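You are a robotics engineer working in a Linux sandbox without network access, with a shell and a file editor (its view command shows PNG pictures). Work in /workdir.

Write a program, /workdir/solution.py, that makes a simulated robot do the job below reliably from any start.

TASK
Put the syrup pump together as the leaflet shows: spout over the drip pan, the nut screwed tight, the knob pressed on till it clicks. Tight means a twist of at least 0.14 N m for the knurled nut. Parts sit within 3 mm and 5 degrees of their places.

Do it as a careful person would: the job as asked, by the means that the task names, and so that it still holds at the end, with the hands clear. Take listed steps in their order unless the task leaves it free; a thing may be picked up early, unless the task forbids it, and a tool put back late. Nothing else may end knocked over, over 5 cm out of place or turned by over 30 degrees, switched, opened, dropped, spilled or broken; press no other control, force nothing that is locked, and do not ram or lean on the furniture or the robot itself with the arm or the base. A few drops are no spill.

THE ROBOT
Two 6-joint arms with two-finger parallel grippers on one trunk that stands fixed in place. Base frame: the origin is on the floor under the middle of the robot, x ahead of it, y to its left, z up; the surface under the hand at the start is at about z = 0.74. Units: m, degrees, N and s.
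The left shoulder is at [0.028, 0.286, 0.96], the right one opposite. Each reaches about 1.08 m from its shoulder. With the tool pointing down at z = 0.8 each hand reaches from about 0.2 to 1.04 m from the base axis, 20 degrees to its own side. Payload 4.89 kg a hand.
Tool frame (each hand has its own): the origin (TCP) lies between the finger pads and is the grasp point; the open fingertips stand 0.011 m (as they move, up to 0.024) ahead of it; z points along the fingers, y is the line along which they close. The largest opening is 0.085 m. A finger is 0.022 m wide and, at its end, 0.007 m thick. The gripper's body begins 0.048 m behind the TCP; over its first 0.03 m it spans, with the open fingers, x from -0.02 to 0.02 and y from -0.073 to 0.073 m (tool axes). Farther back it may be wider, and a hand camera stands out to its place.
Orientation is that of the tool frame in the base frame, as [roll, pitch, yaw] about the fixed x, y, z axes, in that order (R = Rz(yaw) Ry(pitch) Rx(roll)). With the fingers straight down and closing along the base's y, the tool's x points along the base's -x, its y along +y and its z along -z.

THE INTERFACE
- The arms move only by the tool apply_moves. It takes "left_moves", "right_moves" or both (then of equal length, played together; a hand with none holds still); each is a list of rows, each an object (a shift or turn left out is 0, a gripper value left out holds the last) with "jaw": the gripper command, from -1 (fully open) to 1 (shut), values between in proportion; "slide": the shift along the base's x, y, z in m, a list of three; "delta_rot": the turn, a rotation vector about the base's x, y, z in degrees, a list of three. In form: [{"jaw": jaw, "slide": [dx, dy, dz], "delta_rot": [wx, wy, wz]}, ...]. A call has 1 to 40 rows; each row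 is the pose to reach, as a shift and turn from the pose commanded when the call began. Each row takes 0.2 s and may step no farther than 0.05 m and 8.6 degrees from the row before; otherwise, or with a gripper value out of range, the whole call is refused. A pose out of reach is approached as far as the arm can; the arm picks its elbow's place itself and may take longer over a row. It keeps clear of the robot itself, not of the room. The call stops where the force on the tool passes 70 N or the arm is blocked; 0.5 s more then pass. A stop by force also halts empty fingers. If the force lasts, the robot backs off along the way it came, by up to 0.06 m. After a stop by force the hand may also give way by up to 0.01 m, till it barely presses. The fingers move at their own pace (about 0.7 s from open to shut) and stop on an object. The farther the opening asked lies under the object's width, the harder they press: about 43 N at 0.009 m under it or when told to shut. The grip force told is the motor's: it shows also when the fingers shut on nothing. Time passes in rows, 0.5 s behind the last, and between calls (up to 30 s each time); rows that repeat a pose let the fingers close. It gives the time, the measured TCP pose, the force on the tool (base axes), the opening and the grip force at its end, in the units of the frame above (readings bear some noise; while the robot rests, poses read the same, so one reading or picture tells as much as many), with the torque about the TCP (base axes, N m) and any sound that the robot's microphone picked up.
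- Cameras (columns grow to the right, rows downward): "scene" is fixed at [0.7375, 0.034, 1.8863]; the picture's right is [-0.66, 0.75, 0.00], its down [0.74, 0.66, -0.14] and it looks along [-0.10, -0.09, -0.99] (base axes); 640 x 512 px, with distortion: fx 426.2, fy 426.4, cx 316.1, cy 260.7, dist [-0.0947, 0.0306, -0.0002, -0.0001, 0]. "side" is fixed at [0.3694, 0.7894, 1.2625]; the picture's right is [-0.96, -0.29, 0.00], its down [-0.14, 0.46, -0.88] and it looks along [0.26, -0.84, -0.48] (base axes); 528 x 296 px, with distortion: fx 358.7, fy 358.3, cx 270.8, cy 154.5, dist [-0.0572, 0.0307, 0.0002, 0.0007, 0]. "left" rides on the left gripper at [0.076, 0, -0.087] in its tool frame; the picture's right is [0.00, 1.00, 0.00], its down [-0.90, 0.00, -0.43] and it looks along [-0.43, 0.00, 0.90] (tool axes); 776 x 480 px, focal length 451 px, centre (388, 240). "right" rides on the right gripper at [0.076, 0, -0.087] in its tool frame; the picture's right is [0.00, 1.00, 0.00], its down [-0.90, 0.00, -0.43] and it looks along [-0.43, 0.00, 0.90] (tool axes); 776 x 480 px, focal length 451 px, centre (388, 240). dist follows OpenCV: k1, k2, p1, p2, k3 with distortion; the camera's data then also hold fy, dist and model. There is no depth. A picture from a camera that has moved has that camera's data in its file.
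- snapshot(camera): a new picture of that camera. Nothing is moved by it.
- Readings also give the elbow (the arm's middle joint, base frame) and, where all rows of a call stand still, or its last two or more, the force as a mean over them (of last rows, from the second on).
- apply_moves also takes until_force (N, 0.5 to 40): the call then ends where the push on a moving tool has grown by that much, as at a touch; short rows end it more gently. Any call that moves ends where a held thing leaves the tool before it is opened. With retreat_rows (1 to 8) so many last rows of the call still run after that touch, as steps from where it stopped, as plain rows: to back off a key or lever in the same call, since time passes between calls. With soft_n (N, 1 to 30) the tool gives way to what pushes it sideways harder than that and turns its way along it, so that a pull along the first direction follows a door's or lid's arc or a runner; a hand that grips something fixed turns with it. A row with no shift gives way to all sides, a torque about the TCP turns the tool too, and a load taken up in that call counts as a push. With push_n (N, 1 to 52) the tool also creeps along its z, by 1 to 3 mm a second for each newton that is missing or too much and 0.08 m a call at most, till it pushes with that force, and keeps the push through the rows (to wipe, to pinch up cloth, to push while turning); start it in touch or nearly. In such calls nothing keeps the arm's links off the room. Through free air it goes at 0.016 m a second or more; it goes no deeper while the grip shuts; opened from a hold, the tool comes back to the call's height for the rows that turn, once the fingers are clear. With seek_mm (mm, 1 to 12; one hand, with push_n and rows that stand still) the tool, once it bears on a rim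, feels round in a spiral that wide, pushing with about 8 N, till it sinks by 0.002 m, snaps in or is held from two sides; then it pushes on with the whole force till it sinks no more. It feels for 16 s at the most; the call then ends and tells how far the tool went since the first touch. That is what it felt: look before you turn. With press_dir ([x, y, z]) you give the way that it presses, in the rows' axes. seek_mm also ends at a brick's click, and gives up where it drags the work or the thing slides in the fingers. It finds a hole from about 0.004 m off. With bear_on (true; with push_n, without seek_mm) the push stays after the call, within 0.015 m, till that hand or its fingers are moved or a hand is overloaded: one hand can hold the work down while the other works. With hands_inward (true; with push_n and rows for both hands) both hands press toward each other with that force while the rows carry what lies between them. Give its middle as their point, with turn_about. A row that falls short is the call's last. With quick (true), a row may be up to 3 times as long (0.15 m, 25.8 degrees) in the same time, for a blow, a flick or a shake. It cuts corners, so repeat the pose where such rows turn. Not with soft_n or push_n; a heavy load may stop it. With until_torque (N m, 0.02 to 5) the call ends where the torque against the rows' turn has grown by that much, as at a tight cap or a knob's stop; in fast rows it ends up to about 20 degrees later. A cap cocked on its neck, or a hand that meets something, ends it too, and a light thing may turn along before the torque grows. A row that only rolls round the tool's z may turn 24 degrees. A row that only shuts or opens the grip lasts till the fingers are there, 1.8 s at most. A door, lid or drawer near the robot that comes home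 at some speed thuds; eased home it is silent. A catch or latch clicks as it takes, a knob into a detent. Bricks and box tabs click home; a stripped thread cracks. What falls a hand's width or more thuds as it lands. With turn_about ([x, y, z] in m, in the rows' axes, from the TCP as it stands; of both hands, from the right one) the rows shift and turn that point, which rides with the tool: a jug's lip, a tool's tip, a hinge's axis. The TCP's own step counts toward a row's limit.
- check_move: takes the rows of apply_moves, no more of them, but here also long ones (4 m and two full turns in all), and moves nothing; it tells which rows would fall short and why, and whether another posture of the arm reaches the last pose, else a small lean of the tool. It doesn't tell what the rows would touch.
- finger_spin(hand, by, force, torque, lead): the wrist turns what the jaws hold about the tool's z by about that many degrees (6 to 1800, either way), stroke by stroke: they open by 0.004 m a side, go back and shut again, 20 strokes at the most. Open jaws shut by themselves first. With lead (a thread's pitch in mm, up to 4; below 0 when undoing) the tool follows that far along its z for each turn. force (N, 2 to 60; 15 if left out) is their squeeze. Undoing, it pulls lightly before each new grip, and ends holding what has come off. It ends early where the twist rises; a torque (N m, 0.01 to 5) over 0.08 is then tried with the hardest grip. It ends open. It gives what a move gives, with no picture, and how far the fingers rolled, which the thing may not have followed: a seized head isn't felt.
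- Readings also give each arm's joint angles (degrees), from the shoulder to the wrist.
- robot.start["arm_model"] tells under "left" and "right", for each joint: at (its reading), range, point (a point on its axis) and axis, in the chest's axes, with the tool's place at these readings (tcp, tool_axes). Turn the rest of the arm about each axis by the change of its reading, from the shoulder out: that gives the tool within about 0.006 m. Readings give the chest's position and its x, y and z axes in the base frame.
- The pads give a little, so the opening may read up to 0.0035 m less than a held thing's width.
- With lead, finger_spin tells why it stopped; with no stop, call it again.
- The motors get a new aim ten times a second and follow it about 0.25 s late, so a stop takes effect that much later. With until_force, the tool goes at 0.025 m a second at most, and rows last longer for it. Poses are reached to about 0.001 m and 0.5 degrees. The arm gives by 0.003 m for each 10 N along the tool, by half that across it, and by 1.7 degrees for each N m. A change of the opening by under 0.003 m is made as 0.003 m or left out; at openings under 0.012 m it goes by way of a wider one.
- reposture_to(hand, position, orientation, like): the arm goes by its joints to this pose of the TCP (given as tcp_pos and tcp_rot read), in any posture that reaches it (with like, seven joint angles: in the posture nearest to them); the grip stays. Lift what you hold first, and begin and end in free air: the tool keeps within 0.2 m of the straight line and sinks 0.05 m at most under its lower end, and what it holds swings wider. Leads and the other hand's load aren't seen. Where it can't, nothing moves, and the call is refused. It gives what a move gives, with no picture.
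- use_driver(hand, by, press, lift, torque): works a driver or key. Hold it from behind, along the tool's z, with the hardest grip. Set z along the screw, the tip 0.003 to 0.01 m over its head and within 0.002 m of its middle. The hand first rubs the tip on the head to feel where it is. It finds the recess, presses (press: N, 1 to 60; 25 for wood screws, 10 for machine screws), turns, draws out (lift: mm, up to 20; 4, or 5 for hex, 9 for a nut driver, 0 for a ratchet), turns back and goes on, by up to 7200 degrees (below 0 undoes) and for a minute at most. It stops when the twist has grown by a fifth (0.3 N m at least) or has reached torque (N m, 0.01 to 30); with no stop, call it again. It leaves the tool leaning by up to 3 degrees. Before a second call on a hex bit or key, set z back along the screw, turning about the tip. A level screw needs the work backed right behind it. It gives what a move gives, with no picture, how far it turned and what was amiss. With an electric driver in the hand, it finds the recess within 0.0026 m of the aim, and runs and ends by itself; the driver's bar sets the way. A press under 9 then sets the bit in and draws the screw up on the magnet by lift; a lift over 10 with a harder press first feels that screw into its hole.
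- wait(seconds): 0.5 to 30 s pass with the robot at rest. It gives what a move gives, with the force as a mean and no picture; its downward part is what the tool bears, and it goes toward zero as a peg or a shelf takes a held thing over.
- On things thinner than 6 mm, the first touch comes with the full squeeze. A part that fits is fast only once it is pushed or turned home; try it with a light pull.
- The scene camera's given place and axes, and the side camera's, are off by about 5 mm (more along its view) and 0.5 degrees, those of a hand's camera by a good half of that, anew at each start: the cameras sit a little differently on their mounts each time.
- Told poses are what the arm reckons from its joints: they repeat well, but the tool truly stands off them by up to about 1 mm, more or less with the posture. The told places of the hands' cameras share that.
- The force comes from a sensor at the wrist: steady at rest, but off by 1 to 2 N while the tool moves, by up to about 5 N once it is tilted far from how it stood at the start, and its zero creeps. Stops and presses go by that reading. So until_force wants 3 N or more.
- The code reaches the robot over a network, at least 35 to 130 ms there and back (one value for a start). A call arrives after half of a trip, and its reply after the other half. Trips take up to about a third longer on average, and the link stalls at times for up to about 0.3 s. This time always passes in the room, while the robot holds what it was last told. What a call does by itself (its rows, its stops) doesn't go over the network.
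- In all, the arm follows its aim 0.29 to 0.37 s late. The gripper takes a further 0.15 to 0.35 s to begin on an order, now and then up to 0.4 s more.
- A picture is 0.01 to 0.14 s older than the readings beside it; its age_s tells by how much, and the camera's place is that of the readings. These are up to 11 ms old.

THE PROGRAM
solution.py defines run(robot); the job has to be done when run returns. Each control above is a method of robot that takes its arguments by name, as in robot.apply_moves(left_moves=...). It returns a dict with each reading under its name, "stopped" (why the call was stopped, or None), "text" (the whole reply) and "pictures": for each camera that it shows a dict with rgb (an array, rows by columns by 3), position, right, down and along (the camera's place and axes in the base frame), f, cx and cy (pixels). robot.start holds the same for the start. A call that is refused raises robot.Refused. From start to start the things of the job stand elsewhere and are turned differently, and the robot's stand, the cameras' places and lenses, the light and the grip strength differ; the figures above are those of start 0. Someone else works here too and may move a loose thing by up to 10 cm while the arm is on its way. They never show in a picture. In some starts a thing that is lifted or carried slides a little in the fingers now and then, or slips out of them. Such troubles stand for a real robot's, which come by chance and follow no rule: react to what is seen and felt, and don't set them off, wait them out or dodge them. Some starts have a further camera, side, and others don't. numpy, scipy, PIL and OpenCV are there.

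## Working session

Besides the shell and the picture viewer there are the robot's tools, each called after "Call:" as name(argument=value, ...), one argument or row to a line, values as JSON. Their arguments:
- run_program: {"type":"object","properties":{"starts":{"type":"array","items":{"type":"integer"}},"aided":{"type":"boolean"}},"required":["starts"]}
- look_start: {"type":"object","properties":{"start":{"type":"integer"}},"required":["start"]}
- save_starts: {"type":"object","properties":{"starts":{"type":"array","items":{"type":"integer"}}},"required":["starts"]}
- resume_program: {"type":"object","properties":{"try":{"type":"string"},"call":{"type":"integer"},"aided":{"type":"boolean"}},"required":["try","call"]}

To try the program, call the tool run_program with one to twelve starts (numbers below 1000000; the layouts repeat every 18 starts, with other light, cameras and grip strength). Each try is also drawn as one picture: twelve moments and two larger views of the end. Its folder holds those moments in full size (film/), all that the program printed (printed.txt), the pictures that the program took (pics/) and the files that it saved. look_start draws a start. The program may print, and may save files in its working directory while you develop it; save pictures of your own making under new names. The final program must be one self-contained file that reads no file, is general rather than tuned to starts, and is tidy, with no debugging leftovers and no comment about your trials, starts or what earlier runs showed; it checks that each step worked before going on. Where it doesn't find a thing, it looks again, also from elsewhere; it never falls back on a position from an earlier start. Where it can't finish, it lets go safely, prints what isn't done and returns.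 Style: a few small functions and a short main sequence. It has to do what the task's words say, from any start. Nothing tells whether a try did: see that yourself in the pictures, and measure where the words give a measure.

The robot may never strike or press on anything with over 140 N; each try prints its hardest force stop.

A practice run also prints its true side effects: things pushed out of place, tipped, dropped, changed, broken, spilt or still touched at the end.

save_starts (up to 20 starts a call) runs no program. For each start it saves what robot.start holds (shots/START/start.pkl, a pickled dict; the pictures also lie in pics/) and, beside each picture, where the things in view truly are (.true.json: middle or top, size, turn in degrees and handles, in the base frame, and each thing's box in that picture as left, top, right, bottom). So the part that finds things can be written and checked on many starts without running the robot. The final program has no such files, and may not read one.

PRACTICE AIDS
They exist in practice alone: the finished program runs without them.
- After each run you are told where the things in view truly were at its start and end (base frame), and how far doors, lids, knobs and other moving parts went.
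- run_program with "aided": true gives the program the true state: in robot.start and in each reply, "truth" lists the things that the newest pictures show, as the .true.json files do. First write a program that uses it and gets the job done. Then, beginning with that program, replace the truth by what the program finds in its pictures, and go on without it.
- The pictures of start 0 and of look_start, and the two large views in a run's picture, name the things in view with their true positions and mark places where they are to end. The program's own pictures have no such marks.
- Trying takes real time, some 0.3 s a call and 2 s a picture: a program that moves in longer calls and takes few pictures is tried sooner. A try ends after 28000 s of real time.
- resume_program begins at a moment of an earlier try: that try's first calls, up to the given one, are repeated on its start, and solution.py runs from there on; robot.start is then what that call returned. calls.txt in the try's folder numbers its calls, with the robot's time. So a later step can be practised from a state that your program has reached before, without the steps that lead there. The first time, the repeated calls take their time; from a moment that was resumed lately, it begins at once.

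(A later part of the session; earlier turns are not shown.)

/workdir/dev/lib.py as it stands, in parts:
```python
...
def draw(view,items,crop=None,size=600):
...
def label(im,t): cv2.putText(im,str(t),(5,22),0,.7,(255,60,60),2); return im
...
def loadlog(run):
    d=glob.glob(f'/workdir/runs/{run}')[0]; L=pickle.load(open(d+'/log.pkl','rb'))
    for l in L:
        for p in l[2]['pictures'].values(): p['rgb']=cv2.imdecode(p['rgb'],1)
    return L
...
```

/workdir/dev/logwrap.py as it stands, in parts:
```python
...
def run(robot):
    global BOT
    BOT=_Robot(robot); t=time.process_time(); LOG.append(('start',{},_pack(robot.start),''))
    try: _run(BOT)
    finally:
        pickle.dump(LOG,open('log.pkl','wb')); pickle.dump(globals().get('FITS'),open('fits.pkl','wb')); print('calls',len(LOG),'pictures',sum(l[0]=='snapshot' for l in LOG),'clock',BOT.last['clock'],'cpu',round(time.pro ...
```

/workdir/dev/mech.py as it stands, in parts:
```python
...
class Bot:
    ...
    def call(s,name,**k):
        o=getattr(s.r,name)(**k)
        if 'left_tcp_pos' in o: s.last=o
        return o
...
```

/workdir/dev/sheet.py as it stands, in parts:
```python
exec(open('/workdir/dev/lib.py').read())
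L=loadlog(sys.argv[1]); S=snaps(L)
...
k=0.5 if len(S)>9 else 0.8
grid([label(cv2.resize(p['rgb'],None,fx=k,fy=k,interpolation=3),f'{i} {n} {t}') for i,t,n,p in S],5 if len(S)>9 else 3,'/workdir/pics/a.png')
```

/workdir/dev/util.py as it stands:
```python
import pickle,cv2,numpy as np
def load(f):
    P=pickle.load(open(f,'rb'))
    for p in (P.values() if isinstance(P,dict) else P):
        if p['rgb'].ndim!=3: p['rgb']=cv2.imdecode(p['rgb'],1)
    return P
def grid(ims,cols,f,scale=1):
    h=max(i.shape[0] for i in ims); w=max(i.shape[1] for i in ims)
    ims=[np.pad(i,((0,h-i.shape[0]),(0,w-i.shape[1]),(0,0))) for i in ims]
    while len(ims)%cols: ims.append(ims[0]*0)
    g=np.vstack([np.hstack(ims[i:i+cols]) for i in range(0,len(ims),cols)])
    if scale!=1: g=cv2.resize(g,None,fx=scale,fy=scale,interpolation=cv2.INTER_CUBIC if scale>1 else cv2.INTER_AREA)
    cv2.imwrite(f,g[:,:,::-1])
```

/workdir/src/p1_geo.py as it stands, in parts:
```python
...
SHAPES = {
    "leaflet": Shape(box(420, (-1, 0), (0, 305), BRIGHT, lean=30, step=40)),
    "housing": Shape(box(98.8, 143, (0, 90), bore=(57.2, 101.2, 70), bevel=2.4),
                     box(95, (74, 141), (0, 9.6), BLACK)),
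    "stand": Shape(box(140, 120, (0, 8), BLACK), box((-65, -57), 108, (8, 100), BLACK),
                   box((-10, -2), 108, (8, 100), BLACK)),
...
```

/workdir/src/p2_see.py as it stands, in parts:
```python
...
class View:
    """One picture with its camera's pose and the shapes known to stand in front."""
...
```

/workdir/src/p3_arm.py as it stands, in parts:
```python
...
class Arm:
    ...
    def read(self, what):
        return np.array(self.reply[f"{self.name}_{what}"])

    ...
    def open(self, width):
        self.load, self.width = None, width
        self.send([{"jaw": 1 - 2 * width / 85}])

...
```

```bash
cd /workdir; head -42 runs/017_start37/printed.txt | cut -c1-190; echo; head -62 runs/017_start39/printed.txt | cut -c1-190
```

```text
[9 27s]   locate 16.4 sh 0.84 moved 1.4mm 0.3d housing [683.3  81.5 783. ] yaw 89.6 tilt 0.3
[9 27s]   locate 9.7 sh 0.58 moved 16.9mm 0.1d stand [ 791.  -121.5  789.7] yaw -101.9 tilt 0.1 ERR [-2.   1.5 -0.3] yaw -103.0 tilt 0
[9 27s]   locate 10.1 sh 0.75 moved 17.0mm 0.3d jar [835.2  79.5 788.8] yaw -160.4 tilt 0.1 ERR [-1.8  1.5 -1.2] yaw 20.0 tilt 0
[9 27s]   locate 7.3 sh 0.71 moved 15.6mm 0.0d nut [803.5 189.5 748.6] yaw -0.0 tilt 0.0 ERR [-1.5  1.5 -0.4] yaw -164.0 tilt 0
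[44 171s]   locate 13.9 sh 0.79 moved 0.8mm 0.1d jar [835.2  78.3 788.8] yaw -160.3 tilt 0.2 ERR [-1.8  0.3 -1.2] yaw 20.0 tilt 0
[44 171s]   locate 4.9 sh 0.51 moved 0.2mm 0.2d jar [791.6 -96.7 803.4] yaw 78.2 tilt 91.1 ERR [ -45.4 -174.7   13.4] yaw 20.0 tilt 0
[44 171s]   locate 1.9 sh 0.34 moved 2.4mm 1.7d jar [1001.9  -65.3  805.1] yaw 114.6 tilt 144.5 ERR [ 164.9 -143.3   15.1] yaw 20.0 tilt 0
[44 171s]   locate 5.9 sh 0.56 moved 2.1mm 1.6d jar [697.1  85.9 785.6] yaw -89.0 tilt 91.1 ERR [-139.9    7.9   -4.4] yaw 20.0 tilt 0
[44 171s]   locate 10.6 sh 0.56 moved 2.0mm 0.7d stand [ 789.7 -122.9  789. ] yaw -102.6 tilt 0.1 ERR [-3.3  0.1 -1. ] yaw -103.0 tilt 0
Trying again: no hand gets at the jar
[60 252s]   locate 5.5 sh 0.77 moved 0.6mm 0.3d jar [722.5  72.9 787.4] yaw 100.4 tilt 76.9 ERR [-114.5   -5.1   -2.6] yaw 20.0 tilt 0
[60 252s]   locate 14.6 sh 0.79 moved 0.2mm 0.0d jar [835.1  78.8 789. ] yaw -160.4 tilt 0.0 ERR [-1.9  0.8 -1. ] yaw 20.0 tilt 0
[60 252s]   locate 3.6 sh 0.89 moved 3.0mm 1.2d leaflet [1001.1  149.3  874.3] yaw 88.5 tilt 0.2
[60 252s]   locate 8.4 sh 0.55 moved 1.0mm 0.2d stand [ 790.5 -123.3  788.6] yaw -102.3 tilt 0.1 ERR [-2.5 -0.3 -1.4] yaw -103.0 tilt 0
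[60 252s]   locate 7.3 sh 0.68 moved 2.1mm 0.0d nut [803.6 188.7 748.8] yaw 0.0 tilt 0.0 ERR [-1.4  0.7 -0.2] yaw -164.0 tilt 0
[60 252s] PLAN jar seat 2.3 left 56 [ 0. 38. 91.] lean 0 0
[69 279s]   pre 7.6 sh 0.70 moved 1.6mm 0.1d jar [836.7  78.7 789.3] yaw -160.5 tilt 0.0 ERR [ -0.3   0.7 -51.7] yaw 20.0 tilt 0
[71 280s]   load 5.7 sh 0.66 moved 1.8mm 0.1d jar [836.3  79.2 841. ] yaw -160.2 tilt 0.3 ERR [-0.7  1.2  0. ] yaw 20.0 tilt 0
[77 290s]   sight 3.7 sh 0.79 moved 2.0mm 0.1d housing [683.9  80.  784.6] yaw 89.8 tilt 0.0
[80 294s]   load 4.8 sh 0.59 moved 9.8mm 4.1d jar [724.3  79.9 895.7] yaw -90.0 tilt 4.2 ERR [ 2.3 -0.1 -0.3] yaw 90.0 tilt 4
[85 ] STOPPED: stopped in row 2 (left hand): it sank and bears again, or is held from two sides; the commanded pose is now the measured one
[85 ] SEEK ['the left tool went since the first touch: [0.0001, 0.0016, -0.0075]']
[85 309s]   press from tcp [756.   80.9 921.2] F [ 0.  -0.2  0.8] M [0.05 0.2  0.02] w 0.0559 over floor 63.6
[93 316s]   pressed tcp [757.3  81.  913.2] F [3.3 0.2 4.8] M [ 0.1   0.21 -0.05] w 0.0559 over floor 55.6 peak [7.3, -0.2, 11.9]
[101 327s]   inspect 2.9 sh 0.30 moved 2.7mm 0.2d jar [716.1  79.1 839. ] yaw 89.6 tilt 0.2 ERR [ -4.9  -0.9 -11. ] yaw 90.0 tilt 43
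[101 327s] inspect ('jar',) -> inf
[109 356s]   locate 6.1 sh 0.53 moved 5.5mm 2.2d jar [696.   81.  778.7] yaw 112.8 tilt 88.0 ERR [-25.    1.  -71.3] yaw 90.0 tilt 43
[109 356s]   locate 7.1 sh 0.51 moved 5.0mm 0.7d stand [ 785.5 -123.   788.4] yaw -103.0 tilt 0.1 ERR [-7.5 -0.  -1.6] yaw -103.0 tilt 0
[109 356s]   locate 8.3 sh 0.76 moved 1.7mm 0.0d nut [802.6 187.4 748.3] yaw 0.1 tilt 0.0 ERR [-2.4 -0.6 -0.7] yaw -164.0 tilt 0
Trying again: no hand gets at the jar
[150 574s]   locate 4.6 sh 0.45 moved 5.7mm 1.3d jar [697.8  80.9 799.8] yaw 72.8 tilt 90.6 ERR [-23.2   0.9 -50.2] yaw 90.0 tilt 43
[150 574s]   locate 6.5 sh 0.61 moved 0.1mm 0.1d jar [790.5 -94.  803.1] yaw 77.1 tilt 89.9 ERR [  69.5 -174.   -46.9] yaw 90.0 tilt 43
[150 574s]   locate 6.3 sh 0.54 moved 0.1mm 0.8d jar [ 461.6 -606.2  784.8] yaw 55.7 tilt 107.3 ERR [-259.4 -686.2  -65.2] yaw 90.0 tilt 43
[150 574s]   locate 3.6 sh 0.40 moved 8.5mm 6.6d jar [1013.1  -40.3  791.2] yaw 87.0 tilt 136.0 ERR [ 292.1 -120.3  -58.8] yaw 90.0 tilt 43
[150 574s]   locate 6.0 sh 0.51 moved 0.6mm 0.6d jar [252.1 613.9 794.6] yaw 5.1 tilt 113.8 ERR [-468.9  533.9  -55.4] yaw 90.0 tilt 43
Trying again: no hand gets at the jar
[166 664s]   locate 3.8 sh 0.39 moved 1.5mm 0.8d jar [ 697.2 -219.2  801.3] yaw 65.1 tilt 71.0 ERR [ -23.8 -299.2  -48.7] yaw 90.0 tilt 43
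[166 664s]   locate 5.2 sh 0.50 moved 3.2mm 3.8d jar [696.1 103.  788. ] yaw -88.9 tilt 91.9 ERR [-24.9  23.  -62. ] yaw 90.0 tilt 43
[166 664s]   locate 7.0 sh 0.52 moved 0.1mm 0.0d stand [ 785.4 -123.1  788.5] yaw -103.0 tilt 0.1 ERR [-7.6 -0.1 -1.5] yaw -103.0 tilt 0
[166 664s]   locate 8.7 sh 0.78 moved 0.3mm 0.0d nut [802.5 187.5 748.1] yaw 0.0 tilt 0.0 ERR [-2.5 -0.5 -0.9] yaw -164.0 tilt 0
[166 664s] PLAN jar ASIDE 8.8 left 56 [ 0. 38. 50.] lean 32 60
Trying again: the jar has been moved

[9 26s]   locate 12.8 sh 0.73 moved 0.7mm 0.5d housing [783.9 -69.8 784.4] yaw 89.7 tilt 0.5
[9 26s]   locate 6.4 sh 0.40 moved 6.2mm 0.1d stand [ 743.3 -231.5  789.5] yaw -71.2 tilt 0.0 ERR [-1.7  0.5 -0.5] yaw -71.0 tilt 0
[9 26s]   locate 12.0 sh 0.75 moved 5.5mm 1.8d body [818.4  75.5 766. ] yaw -88.2 tilt 78.7 ERR [-2.6 -1.5 -0. ] yaw 93.0 tilt 79
[18 55s]   locate 17.5 sh 0.85 moved 0.2mm 0.1d jar [820.5 188.5 789.8] yaw 71.7 tilt 0.3 ERR [ 0.5  2.5 -0.2] yaw 71.0 tilt 0
[18 55s]   locate 5.3 sh 0.90 moved 8.1mm 0.7d leaflet [1086.1    8.2  872.1] yaw 101.5 tilt 0.1
[18 55s]   locate 9.2 sh 0.72 moved 4.5mm 2.4d body [820.1  78.4 765.5] yaw -89.4 tilt 77.9 ERR [-0.9  1.4 -0.5] yaw 93.0 tilt 79
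[18 55s]   locate 7.7 sh 0.72 moved 4.2mm 0.0d nut [826.5 276.3 748.8] yaw 0.0 tilt 0.0 ERR [ 0.5  2.3 -0.2] yaw 115.0 tilt 0
[18 55s] PLAN jar seat 1.4 left 56 [ 0.  0. 91.] lean 8 8
[27 81s]   pre 12.4 sh 0.80 moved 1.1mm 0.1d jar [820.4 187.4 790.1] yaw 71.7 tilt 0.3 ERR [ -0.6   1.4 -48.9] yaw 71.0 tilt 1
[29 82s]   load 10.2 sh 0.70 moved 1.3mm 0.1d jar [821.3 187.3 839. ] yaw 71.6 tilt 0.8 ERR [0.3 1.3 0. ] yaw 71.0 tilt 1
[35 92s]   sight 6.5 sh 0.68 moved 1.7mm 0.5d housing [785.3 -69.4 784.7] yaw 90.3 tilt 0.0
[38 97s]   load 8.0 sh 0.59 moved 2.5mm 0.2d jar [819.9 -69.6 897.2] yaw 90.6 tilt 0.0 ERR [-0.1  1.4  1.2] yaw 91.0 tilt 0
[43 109s]   press from tcp [818.2 -69.7 865. ] F [-0.8 -0.7  0.3] M [ 0.07 -0.07  0.01] w 0.056 over floor 3.7
[49 114s]   pressed tcp [818.5 -69.6 864.9] F [-3.  -2.1  8.9] M [ 0.23 -0.15  0.01] w 0.056 over floor 3.6 peak [-4.4, -0.6, 18.1]
[57 124s]   inspect 12.5 sh 0.68 moved 0.4mm 0.2d jar [820.2 -68.6 809.8] yaw 90.3 tilt 0.2 ERR [ 0.2  1.4 -0.2] yaw 90.0 tilt 0
[57 124s]   inspect 12.5 sh 0.69 moved 1.1mm 0.6d housing [785.7 -68.  784.5] yaw 89.7 tilt 0.0
[57 124s] inspect ('jar',) -> 0.3
[66 155s]   locate 13.4 sh 0.78 moved 0.3mm 0.4d body [819.6  77.7 765.5] yaw -88.0 tilt 78.0 ERR [-1.4  0.7 -0.5] yaw 93.0 tilt 79
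[66 155s] PLAN body seat 2.1 left 27 [  0. -20.  25.] lean 49 30
[76 185s]   pre 6.3 sh 0.65 moved 1.3mm 0.4d body [819.8  76.6 765.7] yaw -86.9 tilt 78.1 ERR [ -1.2  -0.4 -50.3] yaw 92.0 tilt 79
[78 186s]   load 5.4 sh 0.58 moved 0.3mm 1.1d body [820.4  77.3 815.7] yaw -84.7 tilt 78.9 ERR [-0.6  0.3 -0.3] yaw 92.0 tilt 79
[85 199s]   sight 1.1 sh 0.49 moved 0.2mm 0.2d housing [785.5 -68.1 784.5] yaw 89.5 tilt 0.0
[85 199s]   sight 7.6 sh 0.74 moved 0.4mm 0.2d jar [819.9 -68.8 809.9] yaw 90.5 tilt 0.2 ERR [-0.1  1.2 -0.1] yaw 90.0 tilt 0
[88 205s]   load 5.4 sh 0.65 moved 0.5mm 3.6d body [790.1 -69.6 944. ] yaw 88.9 tilt 3.4 ERR [ 1.1  1.4 -0. ] yaw -91.0 tilt 4
[95 ] STOPPED: stopped in row 2 (left hand): it sank and bears again, or is held from two sides; the commanded pose is now the measured one
[95 ] SEEK ['the left tool went since the first touch: [-0.0004, -0.0007, -0.0005]']
[102 237s]   sight 1.8 sh 0.60 moved 0.7mm 0.4d housing [785.  -67.9 784.5] yaw 89.9 tilt 0.0
[102 237s]   sight 9.1 sh 0.76 moved 1.3mm 0.2d jar [819.3 -67.8 810.6] yaw 90.2 tilt 0.2 ERR [0.3 2.2 0.6] yaw 90.0 tilt 0
[105 244s]   load 4.5 sh 0.61 moved 3.5mm 0.4d body [789.5 -66.5 942.1] yaw 90.2 tilt 0.3 ERR [1.5 2.5 0.1] yaw -90.0 tilt 0
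[111 258s]   press from tcp [838.2 -63.5 903.1] F [ 0.2 -1.7 -2.9] M [ 0.1  -0.04  0.02] w 0.026 over floor 4.5
[116 263s]   pressed tcp [838.4 -63.5 902.9] F [ 0.8 -1.1  5.4] M [ 0.08  0.32 -0.1 ] w 0.026 over floor 4.3 peak [-0.3, -1.0, 10.8]
[124 273s]   inspect 9.1 sh 0.72 moved 2.0mm 0.6d body [789.6 -66.9 839.8] yaw 90.3 tilt 0.4 ERR [ 1.6  2.1 -1.2] yaw -90.0 tilt 0
[124 273s]   inspect 11.6 sh 0.68 moved 1.0mm 0.5d housing [784.8 -67.3 784. ] yaw 90.4 tilt 0.0
[124 273s]   inspect 6.2 sh 0.61 moved 1.9mm 0.3d jar [818.6 -66.  810.6] yaw 90.0 tilt 0.2 ERR [-0.4  3.   0.6] yaw 90.0 tilt 0
[124 273s] inspect ('body',) -> -1.8
[133 304s]   locate 8.2 sh 0.68 moved 0.2mm 0.0d plunger [ 760.  -278.2  804.3] yaw 110.0 tilt 1.5 ERR [-1.  -1.2 -0.7] yaw -71.0 tilt 0
[133 304s]   locate 9.1 sh 0.52 moved 4.3mm 1.0d stand [ 745.7 -230.6  790.9] yaw -70.0 tilt 0.0 ERR [0.7 1.4 0.9] yaw -71.0 tilt 0
[133 304s] PLAN plunger seat 0.5 right 12 [ 0.  0. 97.] lean 9 8
[143 329s]   pre 2.9 sh 0.46 moved 1.5mm 0.1d plunger [ 761.4 -278.4  804.3] yaw 110.0 tilt 1.4 ERR [  1.4  -2.4 -50.7] yaw -71.0 tilt 1
[145 330s]   load 5.1 sh 0.60 moved 2.6mm 1.0d plunger [ 760.8 -275.6  851.3] yaw 110.0 tilt 2.1 ERR [ 0.8  0.4 -3.7] yaw -71.0 tilt 1
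[146 sight ] STOPPED: stopped in row 7 (right hand): the held thing left the tool; the commanded pose is now the measured one
[146 sight ] HEARD: thud
Trying again: the plunger left the fingers
[154 346s]   locate 6.9 sh 0.59 moved 0.6mm 0.5d plunger [ 914.8 -298.9  749. ] yaw 40.1 tilt 84.3 ERR [-2.2  0.1 -1. ] yaw -52.0 tilt 90
[154 346s]   locate 6.1 sh 0.49 moved 2.4mm 0.2d stand [ 745.1 -228.3  790.7] yaw -70.2 tilt 0.0 ERR [0.1 2.7 0.7] yaw -70.0 tilt 0
[154 346s]   locate 6.8 sh 0.73 moved 10.7mm 0.0d knob [ 958.4 -293.7  753.6] yaw 0.0 tilt 0.0 ERR [-0.6  2.3 -0.4] yaw -10.0 tilt 0
[160 382s]   locate 8.2 sh 0.74 moved 1.0mm 0.8d knob [ 958.6 -295.   752.4] yaw 0.0 tilt 0.8 ERR [-0.4  1.  -1.6] yaw -10.0 tilt 0
[160 382s]   locate 1.7 sh 0.76 moved 1.4mm 0.2d leaflet [1086.1    6.7  872.4] yaw 101.3 tilt 0.1
[160 382s]   locate 4.2 sh 0.53 moved 0.9mm 1.9d stand [ 745.2 -227.4  790.6] yaw -72.1 tilt 0.0 ERR [0.2 3.6 0.6] yaw -70.0 tilt 0
[160 382s]   locate 7.4 sh 0.58 moved 1.8mm 2.8d plunger [ 914.4 -299.6  747.6] yaw 40.4 tilt 86.8 ERR [-2.6 -0.6 -2.4] yaw -52.0 tilt 90
Trying again: no hand gets at the plunger
[169 404s]   locate 7.9 sh 0.61 moved 0.4mm 0.2d plunger [ 916.4 -297.3  748.9] yaw -149.6 tilt 93.2 ERR [-0.6  1.7 -1.1] yaw -52.0 tilt 90
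[169 404s]   locate 5.4 sh 0.44 moved 1.7mm 2.2d stand [ 746.8 -227.3  790.9] yaw -70.0 tilt 0.1 ERR [1.8 3.7 0.9] yaw -70.0 tilt 0
[169 404s]   locate 6.9 sh 0.69 moved 0.5mm 0.0d knob [ 958.2 -294.5  752.8] yaw 0.0 tilt 0.0 ERR [-0.8  1.5 -1.2] yaw -10.0 tilt 0
[175 440s]   locate 8.0 sh 0.71 moved 0.3mm 0.0d knob [ 958.1 -294.7  753.4] yaw -0.0 tilt 0.0 ERR [-0.9  1.3 -0.6] yaw -10.0 tilt 0
[175 440s]   locate 1.3 sh 0.72 moved 3.2mm 0.1d leaflet [1086.5    3.7  872.5] yaw 101.4 tilt 0.1
[175 440s]   locate 4.4 sh 0.53 moved 0.2mm 0.1d stand [ 745.3 -227.3  790.6] yaw -72.3 tilt 0.0 ERR [0.3 3.7 0.6] yaw -70.0 tilt 0
[175 440s]   locate 7.5 sh 0.58 moved 1.5mm 1.7d plunger [ 917.3 -296.7  749.5] yaw -157.0 tilt 91.6 ERR [ 0.3  2.3 -0.5] yaw -52.0 tilt 90
Trying again: no hand gets at the plunger
[184 462s]   locate 7.8 sh 0.60 moved 0.3mm 0.1d plunger [ 916.4 -297.2  748.6] yaw -140.5 tilt 93.2 ERR [-0.6  1.8 -1.4] yaw -52.0 tilt 90
[184 462s]   locate 4.8 sh 0.40 moved 3.8mm 2.1d stand [ 741.9 -229.   790.7] yaw -70.2 tilt 0.1 ERR [-3.1  2.   0.7] yaw -70.0 tilt 0
[184 462s]   locate 7.2 sh 0.71 moved 0.5mm 0.0d knob [ 957.8 -294.4  753.1] yaw -0.0 tilt 0.0 ERR [-1.2  1.6 -0.9] yaw -10.0 tilt 0
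```

View /workdir/runs/017_start37/film.png

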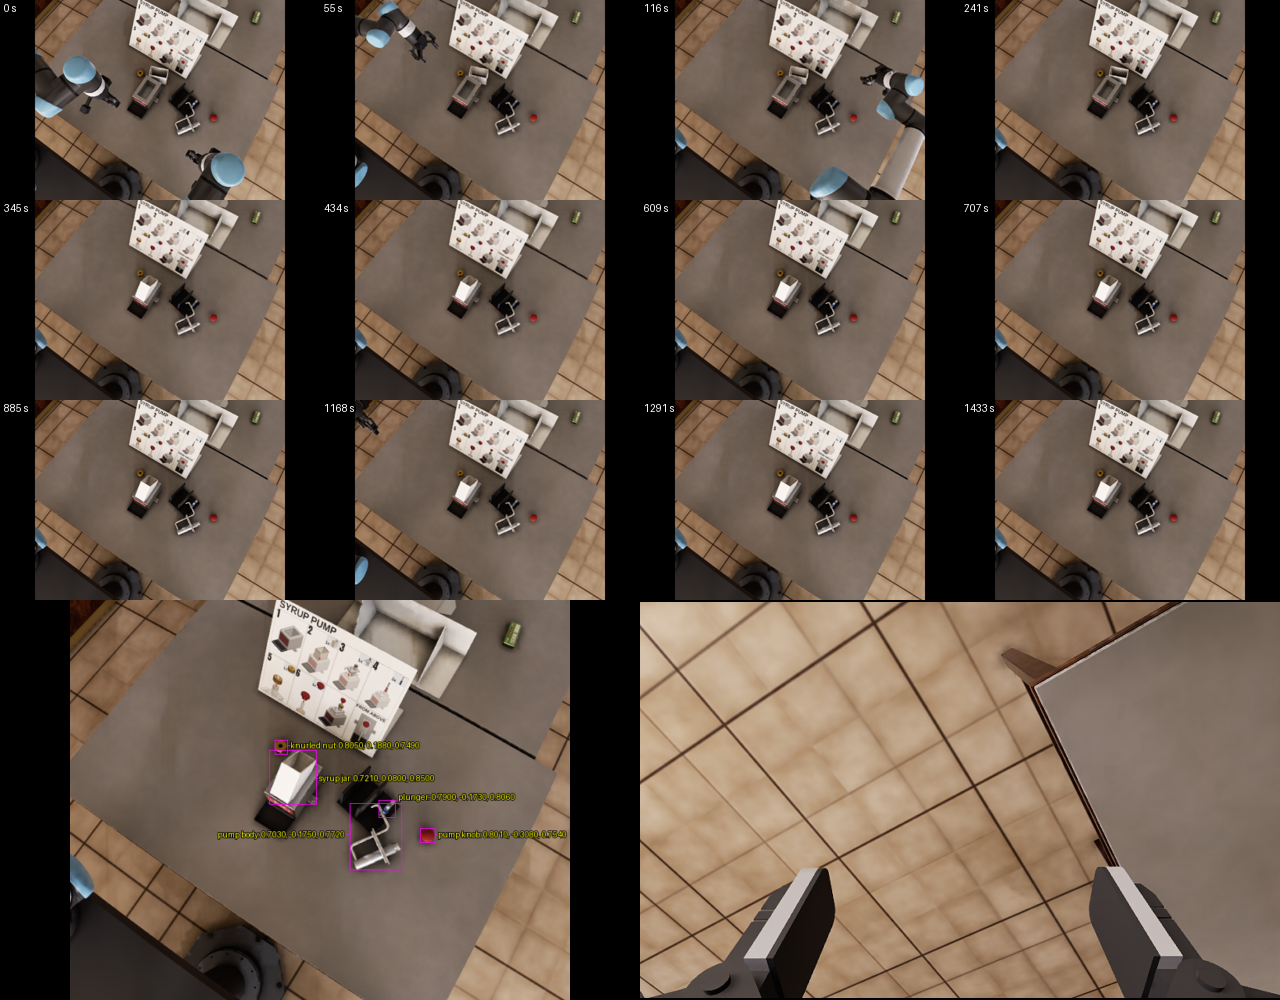

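```bash
cd /workdir && cat > dev/calls.py <<'E'
import sys,pickle,glob,numpy as np
from scipy.spatial.transform import Rotation as R
np.set_printoptions(suppress=True,linewidth=200)
L=pickle.load(open(glob.glob(f'/workdir/runs/{sys.argv[1]}')[0]+'/log.pkl','rb'))
N={'jar':'syrup jar','body':'pump body','plunger':'plunger','nut':'knurled nut','knob':'pump knob','stand':'pump stand'}[sys.argv[2]]
h='left'
for i in range(int(sys.argv[3]),min(len(L),int(sys.argv[4])+1)):
    n,k,o,tag=L[i]
    if n!='apply_moves': 
        if n=='snapshot': print(i,'snap')
        continue
    h='left' if 'left_moves' in k else 'right'; t={x['name']:x for x in o.get('truth') or []}.get(N)
    r=R.from_euler('xyz',o[h+'_tcp_rot'],degrees=True); p=np.array(o[h+'_tcp_pos'])
    print(i,o['clock'],h[0],len(k[h+'_moves']),'tcp',(p*1000).round(1),o[h+'_tcp_rot'],'F',o[h+'_ft_force'],'w',round(o[h+'_gripper_width']*1000,1),round(o[h+'_finger_force']),*((np.array(t['centre'])*1000,t['yaw'],t['tilt'],'in',(r.inv().apply(t['centre']-p)*1000).round()) if t else ()),'STOP' if o['stopped'] else '',o.get('heard',''))
E
python3 dev/calls.py 017_start37 jar 65 96; python3 dev/calls.py 017_start39 body 72 117; python3 dev/calls.py 017_start39 plunger 139 147
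```

```text
65 270.2 l 1 tcp [849.1  43.2 889.7] [179.8, 0.1, 109.7] F [-0.6, 0.3, 0.2] w 68.4 0 [837.  78. 790.] 20.0 0 in [ 37.  -0. 100.]  
66 273.6 l 13 tcp [849.9  42.8 839.4] [179.9, -0.4, 109.2] F [-0.1, -0.1, -0.2] w 68.4 0 [837.  78. 790.] 20.0 0 in [37. -1. 50.]  
67 275.8 l 1 tcp [849.9  42.7 838.7] [-179.9, -0.3, 109.2] F [-0.2, 0.5, -0.1] w 55.9 46 [837.  78. 790.] 20.0 0 in [37. -0. 49.]  
68 277.8 l 6 tcp [849.6  42.7 864.4] [-179.9, -0.2, 109.7] F [0.3, 0.5, -1.6] w 55.9 46 [837.  78. 816.] 20.0 0 in [37.  0. 49.]  
69 279.1 l 3 tcp [849.5  42.5 889.4] [-179.9, -0.2, 109.7] F [-0.4, 0.2, -1.6] w 55.9 46 [837.  78. 841.] 20.0 0 in [37.  0. 49.]  
71 snap
72 285.1 l 17 tcp [756.2   1.4 972.2] [-180.0, 0.1, 179.5] F [0.3, -0.2, -0.9] w 55.9 47 [721.   1. 920.] 90.0 3 in [35. -1. 52.]  
74 snap
75 288.5 l 7 tcp [757.8 161.4 972. ] [-180.0, 0.1, 179.5] F [-0.3, -0.7, -0.9] w 55.9 46 [722. 161. 920.] 90.0 4 in [36. -1. 52.]  
77 snap
78 293.2 l 8 tcp [757.6  79.7 948.3] [179.9, 0.2, 180.0] F [-0.6, 0.1, -0.9] w 55.9 46 [722.  79. 896.] 90.0 4 in [36. -1. 52.]  
80 snap
81 295.9 l 1 tcp [755.5  79.9 938. ] [179.9, -3.6, 179.4] F [0.3, 0.5, -1.4] w 55.9 46 [717.  80. 888.] 89.0 0 in [35. -0. 52.]  
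82 296.9 l 1 tcp [755.8  80.2 935.2] [179.7, -4.3, 179.9] F [0.5, -0.1, -1.0] w 55.9 47 [716.  80. 886.] 90.0 1 in [36. -1. 52.]  
83 297.9 l 1 tcp [755.6  78.6 934. ] [-179.9, -3.9, 179.8] F [0.3, 0.3, -0.7] w 55.9 47 [717.  78. 884.] 90.0 1 in [35. -1. 53.]  
84 299.5 l 20 tcp [755.4  79.1 928.7] [-180.0, -4.2, 179.8] F [0.2, 0.8, 1.2] w 55.9 46 [716.  79. 879.] 90.0 1 in [36. -0. 52.] STOP 
85 308.7 l 2 tcp [756.   80.9 921.2] [-179.8, -8.8, -179.2] F [0.0, -0.2, 0.8] w 55.9 46 [712.  80. 876.] 91.0 6 in [37. -0. 51.] STOP 
86 309.7 l 1 tcp [756.5  80.9 921.1] [-179.8, -8.8, -179.1] F [2.0, -1.1, 2.3] w 55.9 46 [713.  80. 875.] 91.0 6 in [36. -0. 52.]  
87 310.7 l 1 tcp [756.9  80.8 920.4] [-179.9, -9.1, -179.1] F [2.4, -0.8, 5.5] w 55.9 47 [713.  80. 875.] 91.0 7 in [36. -0. 52.]  
88 311.6 l 1 tcp [757.3  81.  919.8] [-179.9, -9.3, -179.1] F [3.3, -1.2, 8.5] w 55.9 47 [713.  80. 875.] 91.0 7 in [36. -0. 51.]  
89 312.6 l 1 tcp [758.   80.7 918.7] [-179.9, -9.1, -179.1] F [5.0, -1.3, 8.8] w 55.9 46 [714.  80. 874.] 91.0 8 in [36.  0. 51.]  
90 313.6 l 1 tcp [758.2  80.8 917. ] [-179.9, -9.1, -179.1] F [5.5, -1.2, 10.3] w 55.9 47 [713.  80. 874.] 91.0 9 in [38. -0. 50.]  
91 314.5 l 1 tcp [758.4  80.9 915.9] [-179.9, -9.0, -179.2] F [6.6, -1.8, 11.4] w 55.9 46 [713.  80. 873.] 91.0 10 in [38. -0. 49.]  
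92 315.5 l 1 tcp [759.   81.1 913.8] [-179.8, -9.0, -179.3] F [7.3, -0.2, 11.9] w 55.9 47 [713.  80. 872.] 91.0 11 in [39. -0. 48.]  
93 316.4 l 1 tcp [757.3  81.  913.2] [-179.9, -8.7, -179.2] F [3.3, 0.2, 4.8] w 55.9 46 [712.  80. 872.] 91.0 12 in [39. -0. 48.]  
94 318.2 l 1 tcp [757.2  81.  913.1] [-179.9, -8.8, -179.2] F [0.1, 0.3, 0.3] w 67.9 0 [721.  80. 850.] 90.0 43 in [26. -0. 68.]  
95 320.2 l 6 tcp [765.8  81.1 970.1] [-179.8, -8.3, -179.3] F [0.2, 0.2, -0.6] w 67.9 0 [721.  80. 850.] 90.0 43 in [ 27.  -0. 125.]  
96 323.2 l 9 tcp [ 617.6   -0.1 1137.2] [-180.0, -0.2, -179.6] F [0.0, 0.2, -0.6] w 67.9 0 [721.  80. 850.] 90.0 43 in [-105.   79.  287.]  
72 176.9 l 1 tcp [772.4 164.1 816.3] [158.8, -45.8, -67.7] F [1.0, 0.9, -0.6] w 38.8 0 [821.  77. 766.] 93.0 79 in [ 33. -49.  95.]  
73 180.3 l 13 tcp [768.1 126.7 783.1] [158.8, -45.8, -67.7] F [1.4, 0.4, -1.1] w 38.8 0 [821.  77. 766.] 93.0 79 in [ 34. -49.  44.]  
74 181.7 l 1 tcp [768.1 126.7 783.3] [158.9, -45.3, -68.3] F [1.0, 0.4, -1.0] w 26.0 49 [820.  77. 766.] 94.0 79 in [ 34. -49.  44.]  
75 183.6 l 6 tcp [768.9 126.4 807.7] [159.2, -45.9, -68.0] F [2.0, -0.2, -4.5] w 26.0 49 [822.  77. 791.] 92.0 79 in [ 34. -50.  44.]  
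76 184.8 l 3 tcp [768.8 126.8 833.2] [159.2, -45.8, -68.0] F [1.5, -0.3, -4.8] w 26.0 50 [821.  77. 816.] 92.0 79 in [ 33. -49.  45.]  
78 snap
79 191.6 l 20 tcp [768.7  14.4 997.1] [-144.0, -2.0, -178.6] F [0.4, -0.1, -3.7] w 26.0 50 [738. -54. 990.] -27.0 45 in [ 32. -50.  46.]  
80 194.7 l 12 tcp [ 760.8  -81.6 1024.7] [-179.7, 30.4, 104.1] F [1.0, -0.6, -2.7] w 26.0 50 [711. -91. 969.] -91.0 3 in [ 31. -50.  47.]  
82 snap
83 197.7 l 6 tcp [ 901.9  -39.1 1025.3] [179.5, 31.0, 103.7] F [1.0, -1.4, -3.3] w 26.0 50 [853. -49. 969.] -91.0 4 in [ 31. -50.  47.]  
85 snap
86 204.0 l 8 tcp [838.  -62.2 999.7] [-180.0, 30.6, 103.8] F [1.0, -1.4, -2.3] w 26.0 50 [789. -71. 944.] -91.0 4 in [ 31. -50.  46.]  
88 snap
89 206.8 l 1 tcp [838.6 -63.3 988.7] [-179.9, 27.3, 104.4] F [1.2, -0.9, -2.3] w 26.0 50 [789. -70. 933.] -90.0 0 in [ 31. -50.  47.]  
90 207.6 l 1 tcp [839.  -64.8 987.1] [179.3, 26.8, 104.0] F [0.6, -0.9, -3.3] w 26.0 50 [789. -71. 931.] -91.0 1 in [ 31. -51.  47.]  
91 208.5 l 1 tcp [838.6 -62.9 985.3] [180.0, 27.4, 104.3] F [0.6, -1.2, -2.8] w 26.0 50 [789. -69. 930.] -91.0 0 in [ 31. -50.  46.]  
92 213.1 l 20 tcp [838.6 -63.9 945.2] [-180.0, 27.4, 104.4] F [0.4, -0.9, -1.9] w 26.0 50 [789. -71. 885.] -91.0 2 in [ 33. -50.  51.]  
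93 217.8 l 20 tcp [839.  -63.9 906.5] [180.0, 27.4, 104.3] F [0.3, -1.3, -2.4] w 26.0 50 [789. -70. 846.] -91.0 2 in [ 34. -50.  51.]  
94 219.4 l 5 tcp [838.3 -63.7 901.3] [-180.0, 26.9, 104.4] F [0.2, -0.7, -2.1] w 26.0 49 [788. -69. 841.] -91.0 0 in [ 34. -50.  50.] STOP 
95 228.9 l 2 tcp [837.9 -64.1 900.8] [-179.9, 26.7, 103.8] F [1.7, -0.9, -2.2] w 26.0 50 [788. -69. 842.] -90.0 0 in [ 33. -50.  49.] STOP 
96 231.1 l 8 tcp [838.3 -64.1 991. ] [-180.0, 26.7, 103.7] F [0.9, -1.2, -3.4] w 26.0 50 [788. -69. 932.] -91.0 0 in [ 33. -50.  49.]  
97 233.0 l 6 tcp [ 760.8  -83.6 1025.3] [179.8, 27.0, 104.2] F [1.2, -1.0, -3.6] w 26.0 50 [711. -89. 966.] -90.0 0 in [ 33. -50.  49.]  
99 snap
100 236.2 l 6 tcp [ 891.1  -37.7 1026.4] [179.9, 27.2, 104.2] F [0.1, -1.1, -2.9] w 26.0 50 [841. -44. 967.] -90.0 0 in [ 33. -50.  50.]  
102 snap
103 242.4 l 7 tcp [ 838.2  -62.1 1001.3] [179.9, 27.2, 104.7] F [0.6, -0.8, -3.4] w 26.0 50 [788. -69. 942.] -90.0 0 in [ 32. -50.  50.]  
105 snap
106 245.3 l 1 tcp [837.5 -63.9 993.6] [179.9, 27.2, 104.7] F [0.5, -0.9, -2.7] w 26.0 50 [788. -70. 934.] -90.0 0 in [ 33. -50.  50.]  
107 246.2 l 1 tcp [838.8 -63.8 990.5] [179.7, 26.7, 104.1] F [0.5, -1.3, -3.0] w 26.0 50 [789. -70. 928.] -90.0 1 in [ 34. -50.  53.]  
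108 247.0 l 1 tcp [838.  -64.1 988.9] [-179.8, 26.6, 104.8] F [1.1, -0.9, -2.8] w 26.0 50 [788. -70. 927.] -90.0 1 in [ 34. -50.  52.]  
109 251.6 l 20 tcp [838.9 -64.1 949.8] [-179.9, 27.0, 104.4] F [1.0, -1.2, -2.6] w 26.0 50 [789. -70. 888.] -90.0 1 in [ 34. -50.  52.]  
110 256.3 l 20 tcp [837.6 -63.8 910.5] [-180.0, 26.5, 104.8] F [0.6, -1.1, -2.4] w 26.0 50 [788. -70. 849.] -90.0 1 in [ 33. -50.  52.]  
111 258.2 l 5 tcp [838.2 -63.5 903.1] [-179.9, 26.9, 104.5] F [0.2, -1.7, -2.9] w 26.0 50 [788. -69. 842.] -90.0 0 in [ 34. -50.  51.] STOP 
112 259.0 l 1 tcp [838.4 -63.5 903. ] [-179.9, 26.9, 104.5] F [1.1, -2.2, 0.0] w 26.0 50 [788. -69. 841.] -90.0 0 in [ 35. -50.  52.]  
113 259.9 l 1 tcp [838.4 -63.5 903. ] [-179.9, 27.0, 104.4] F [1.3, -1.5, 4.7] w 26.0 50 [788. -69. 841.] -90.0 0 in [ 35. -50.  52.]  
114 260.7 l 1 tcp [838.4 -63.5 902.9] [-179.9, 27.1, 104.4] F [0.0, -1.9, 7.5] w 26.0 49 [788. -69. 841.] -90.0 0 in [ 35. -50.  52.]  
115 261.6 l 1 tcp [838.4 -63.5 902.9] [180.0, 27.2, 104.4] F [-0.3, -1.0, 10.8] w 26.0 50 [788. -69. 841.] -90.0 0 in [ 35. -50.  52.]  
116 262.6 l 1 tcp [838.4 -63.5 902.9] [180.0, 27.2, 104.4] F [0.8, -1.1, 5.4] w 26.0 49 [788. -69. 841.] -90.0 0 in [ 35. -50.  52.]  
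117 264.3 l 1 tcp [838.4 -63.4 902.9] [180.0, 27.2, 104.4] F [0.8, -0.9, 0.0] w 38.8 0 [788. -69. 841.] -90.0 0 in [ 35. -50.  52.]  
139 320.4 r 1 tcp [ 758.6 -267.   907.5] [-179.3, 9.0, 110.1] F [-1.0, 0.4, 1.0] w 24.0 0 [ 761. -277.  805.] -71.0 0 in [  6.   0. 103.]  
140 323.7 r 13 tcp [ 761.5 -275.8  857.2] [-179.2, 9.0, 110.1] F [-0.7, 0.6, 0.8] w 24.0 0 [ 761. -277.  805.] -71.0 0 in [ 7. -0. 52.]  
141 325.5 r 1 tcp [ 761.5 -275.7  857.1] [-179.2, 9.5, 110.1] F [-1.2, 0.5, 0.4] w 12.0 50 [ 761. -277.  806.] -71.0 1 in [ 7. -0. 51.]  
142 327.4 r 6 tcp [ 761.  -274.7  881.8] [-179.3, 9.0, 110.1] F [-1.1, 0.8, -0.6] w 12.0 50 [ 761. -276.  830.] -71.0 1 in [ 7.  0. 51.]  
143 328.6 r 3 tcp [ 760.8 -274.5  906.8] [-179.3, 9.0, 110.1] F [-1.1, 0.4, -0.4] w 12.0 50 [ 760. -276.  855.] -71.0 1 in [ 7. -1. 51.]  
145 snap
146 332.1 r 14 tcp [ 796.8 -233.2  998.7] [-178.9, 7.5, 133.5] F [-0.3, -0.2, 0.6] w 0.0 40 [ 896. -267.  751.] 121.0 90 in [-60.  54. 257.] STOP thud
147 336.5 r 19 tcp [ 300.5 -649.5 1119.7] [-179.9, 0.3, 149.8] F [0.2, 0.6, 0.5] w 0.0 40 [ 917. -299.  750.] -52.0 90 in [-355.  614.  370.]  
```

```bash
cd /workdir && cat > dev/ov.py <<'E'
"""overlay of logged fits: ov.py RUN call [call...]"""
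exec(open('/workdir/dev/lib.py').read())
ims=[]; run=None
for a in sys.argv[1:]:
    if '_' in a: run=a; L=loadlog(a); F=pickle.load(open(f'/workdir/runs/{a}/fits.pkl','rb')); continue
    c=int(a); v=View(list(L[c][2]['pictures'].values())[0]); items=[]
    for (n,calls),sc,sh,T,poses,g in F:
        if c in calls: v.pose=poses[calls.index(c)]; items.append((SHAPES[n],T))
    ims.append(label(draw(v,items,None,776),f'{run[4:]} {c} {L[c][3]}'))
grid(ims,2,'/workdir/pics/a.png')
E
python3 dev/ov.py 017_start37 74 77 80 71 017_start39 38 88
```

```text
(no output)
```

View /workdir/pics/a.png

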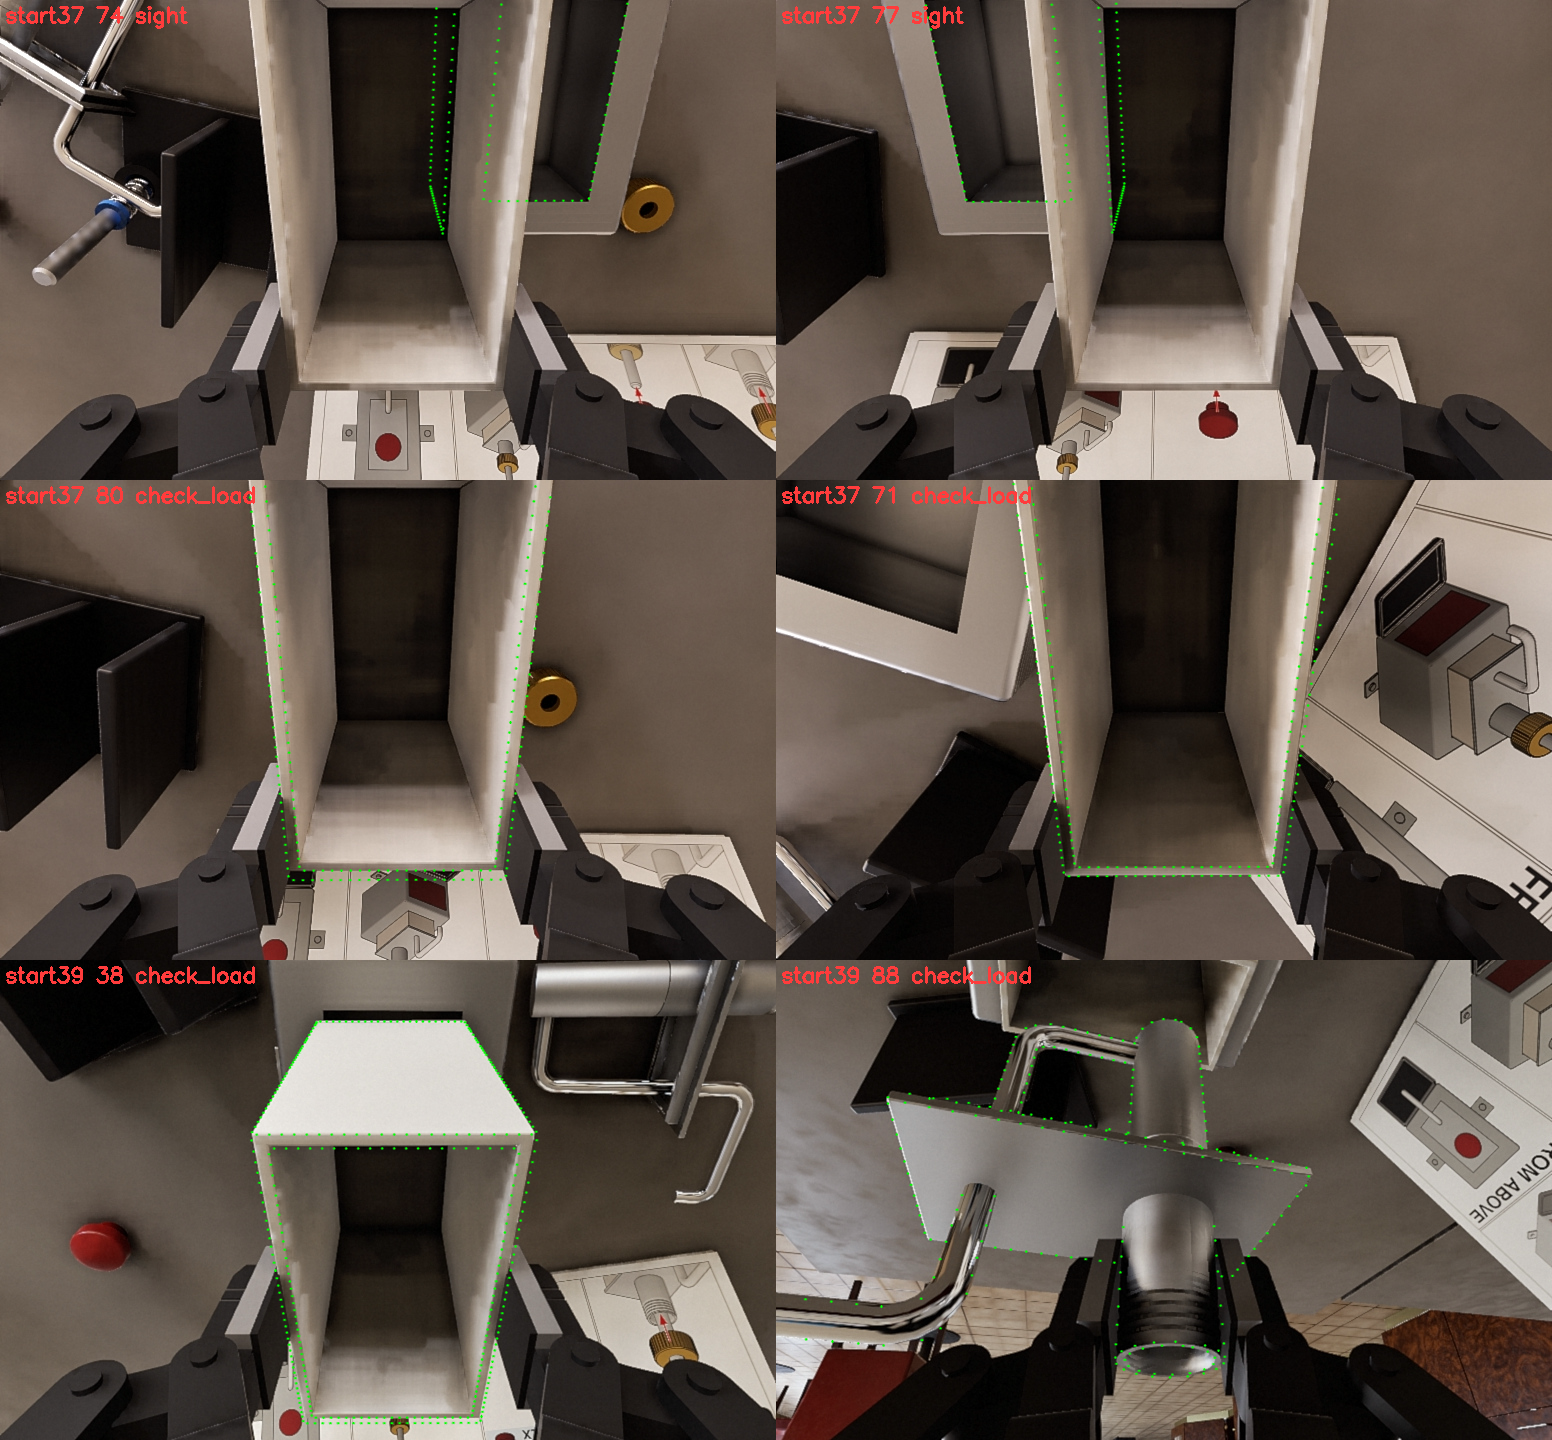

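```bash
cd /workdir && grep -n "jar" runs/017_start36/printed.txt | head -8 | cut -c1-170; cat > /tmp/a.py <<'E'
exec(open('/workdir/dev/lib.py').read())
ims=[]
for run,c in (('017_start39',38),('017_start36',39)):
    L=loadlog(run); F=pickle.load(open(f'/workdir/runs/{run}/fits.pkl','rb'))
    c=[k[0][1][0] for k in F if k[0][0]=='jar' and len(k[0][1])==1][2]
    v=View(list(L[c][2]['pictures'].values())[0])
    for (n,calls),sc,sh,T,poses,g in F:
        if c in calls: v.pose=poses[0]; ims.append(draw(v,[(SHAPES[n],T)],20,1100))
grid(ims,2,'pics/a.png')
E
python3 /tmp/a.py
```

```text
3:[9 25s]   locate 14.4 sh 0.75 moved 9.0mm 0.2d jar [633.1 135.1 790.3] yaw 166.6 tilt 0.1 ERR [ 0.1 -0.9  0.3] yaw -14.0 tilt 0
4:[17 54s]   locate 17.0 sh 0.81 moved 0.2mm 0.2d jar [634.4 136.6 790.5] yaw 166.5 tilt 0.4 ERR [1.4 0.6 0.5] yaw -14.0 tilt 0
5:[17 54s] PLAN jar seat 0.6 right 56 [ 0.  0. 91.] lean 0 0
6:[28 86s]   pre 10.1 sh 0.77 moved 1.6mm 0.2d jar [632.8 136.5 790.3] yaw 166.4 tilt 0.4 ERR [  0.8   0.5 -49.7] yaw -14.0 tilt 1
7:[30 87s]   load 9.4 sh 0.71 moved 1.6mm 0.3d jar [631.6 136.3 838.6] yaw 166.4 tilt 0.3 ERR [-0.4  0.3 -1.4] yaw -14.0 tilt 1
9:[41 104s]   load 10.0 sh 0.72 moved 0.6mm 0.2d jar [619.8 -20.  900. ] yaw -89.9 tilt 0.1 ERR [-0.2 -0.  -0. ] yaw 90.0 tilt 0
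12:[60 133s]   inspect 12.5 sh 0.69 moved 2.0mm 0.7d jar [620.4 -18.8 810.2] yaw 90.0 tilt 0.7 ERR [0.4 0.2 0.2] yaw 90.0 tilt 0
14:[60 133s] inspect ('jar',) -> 1.2
```

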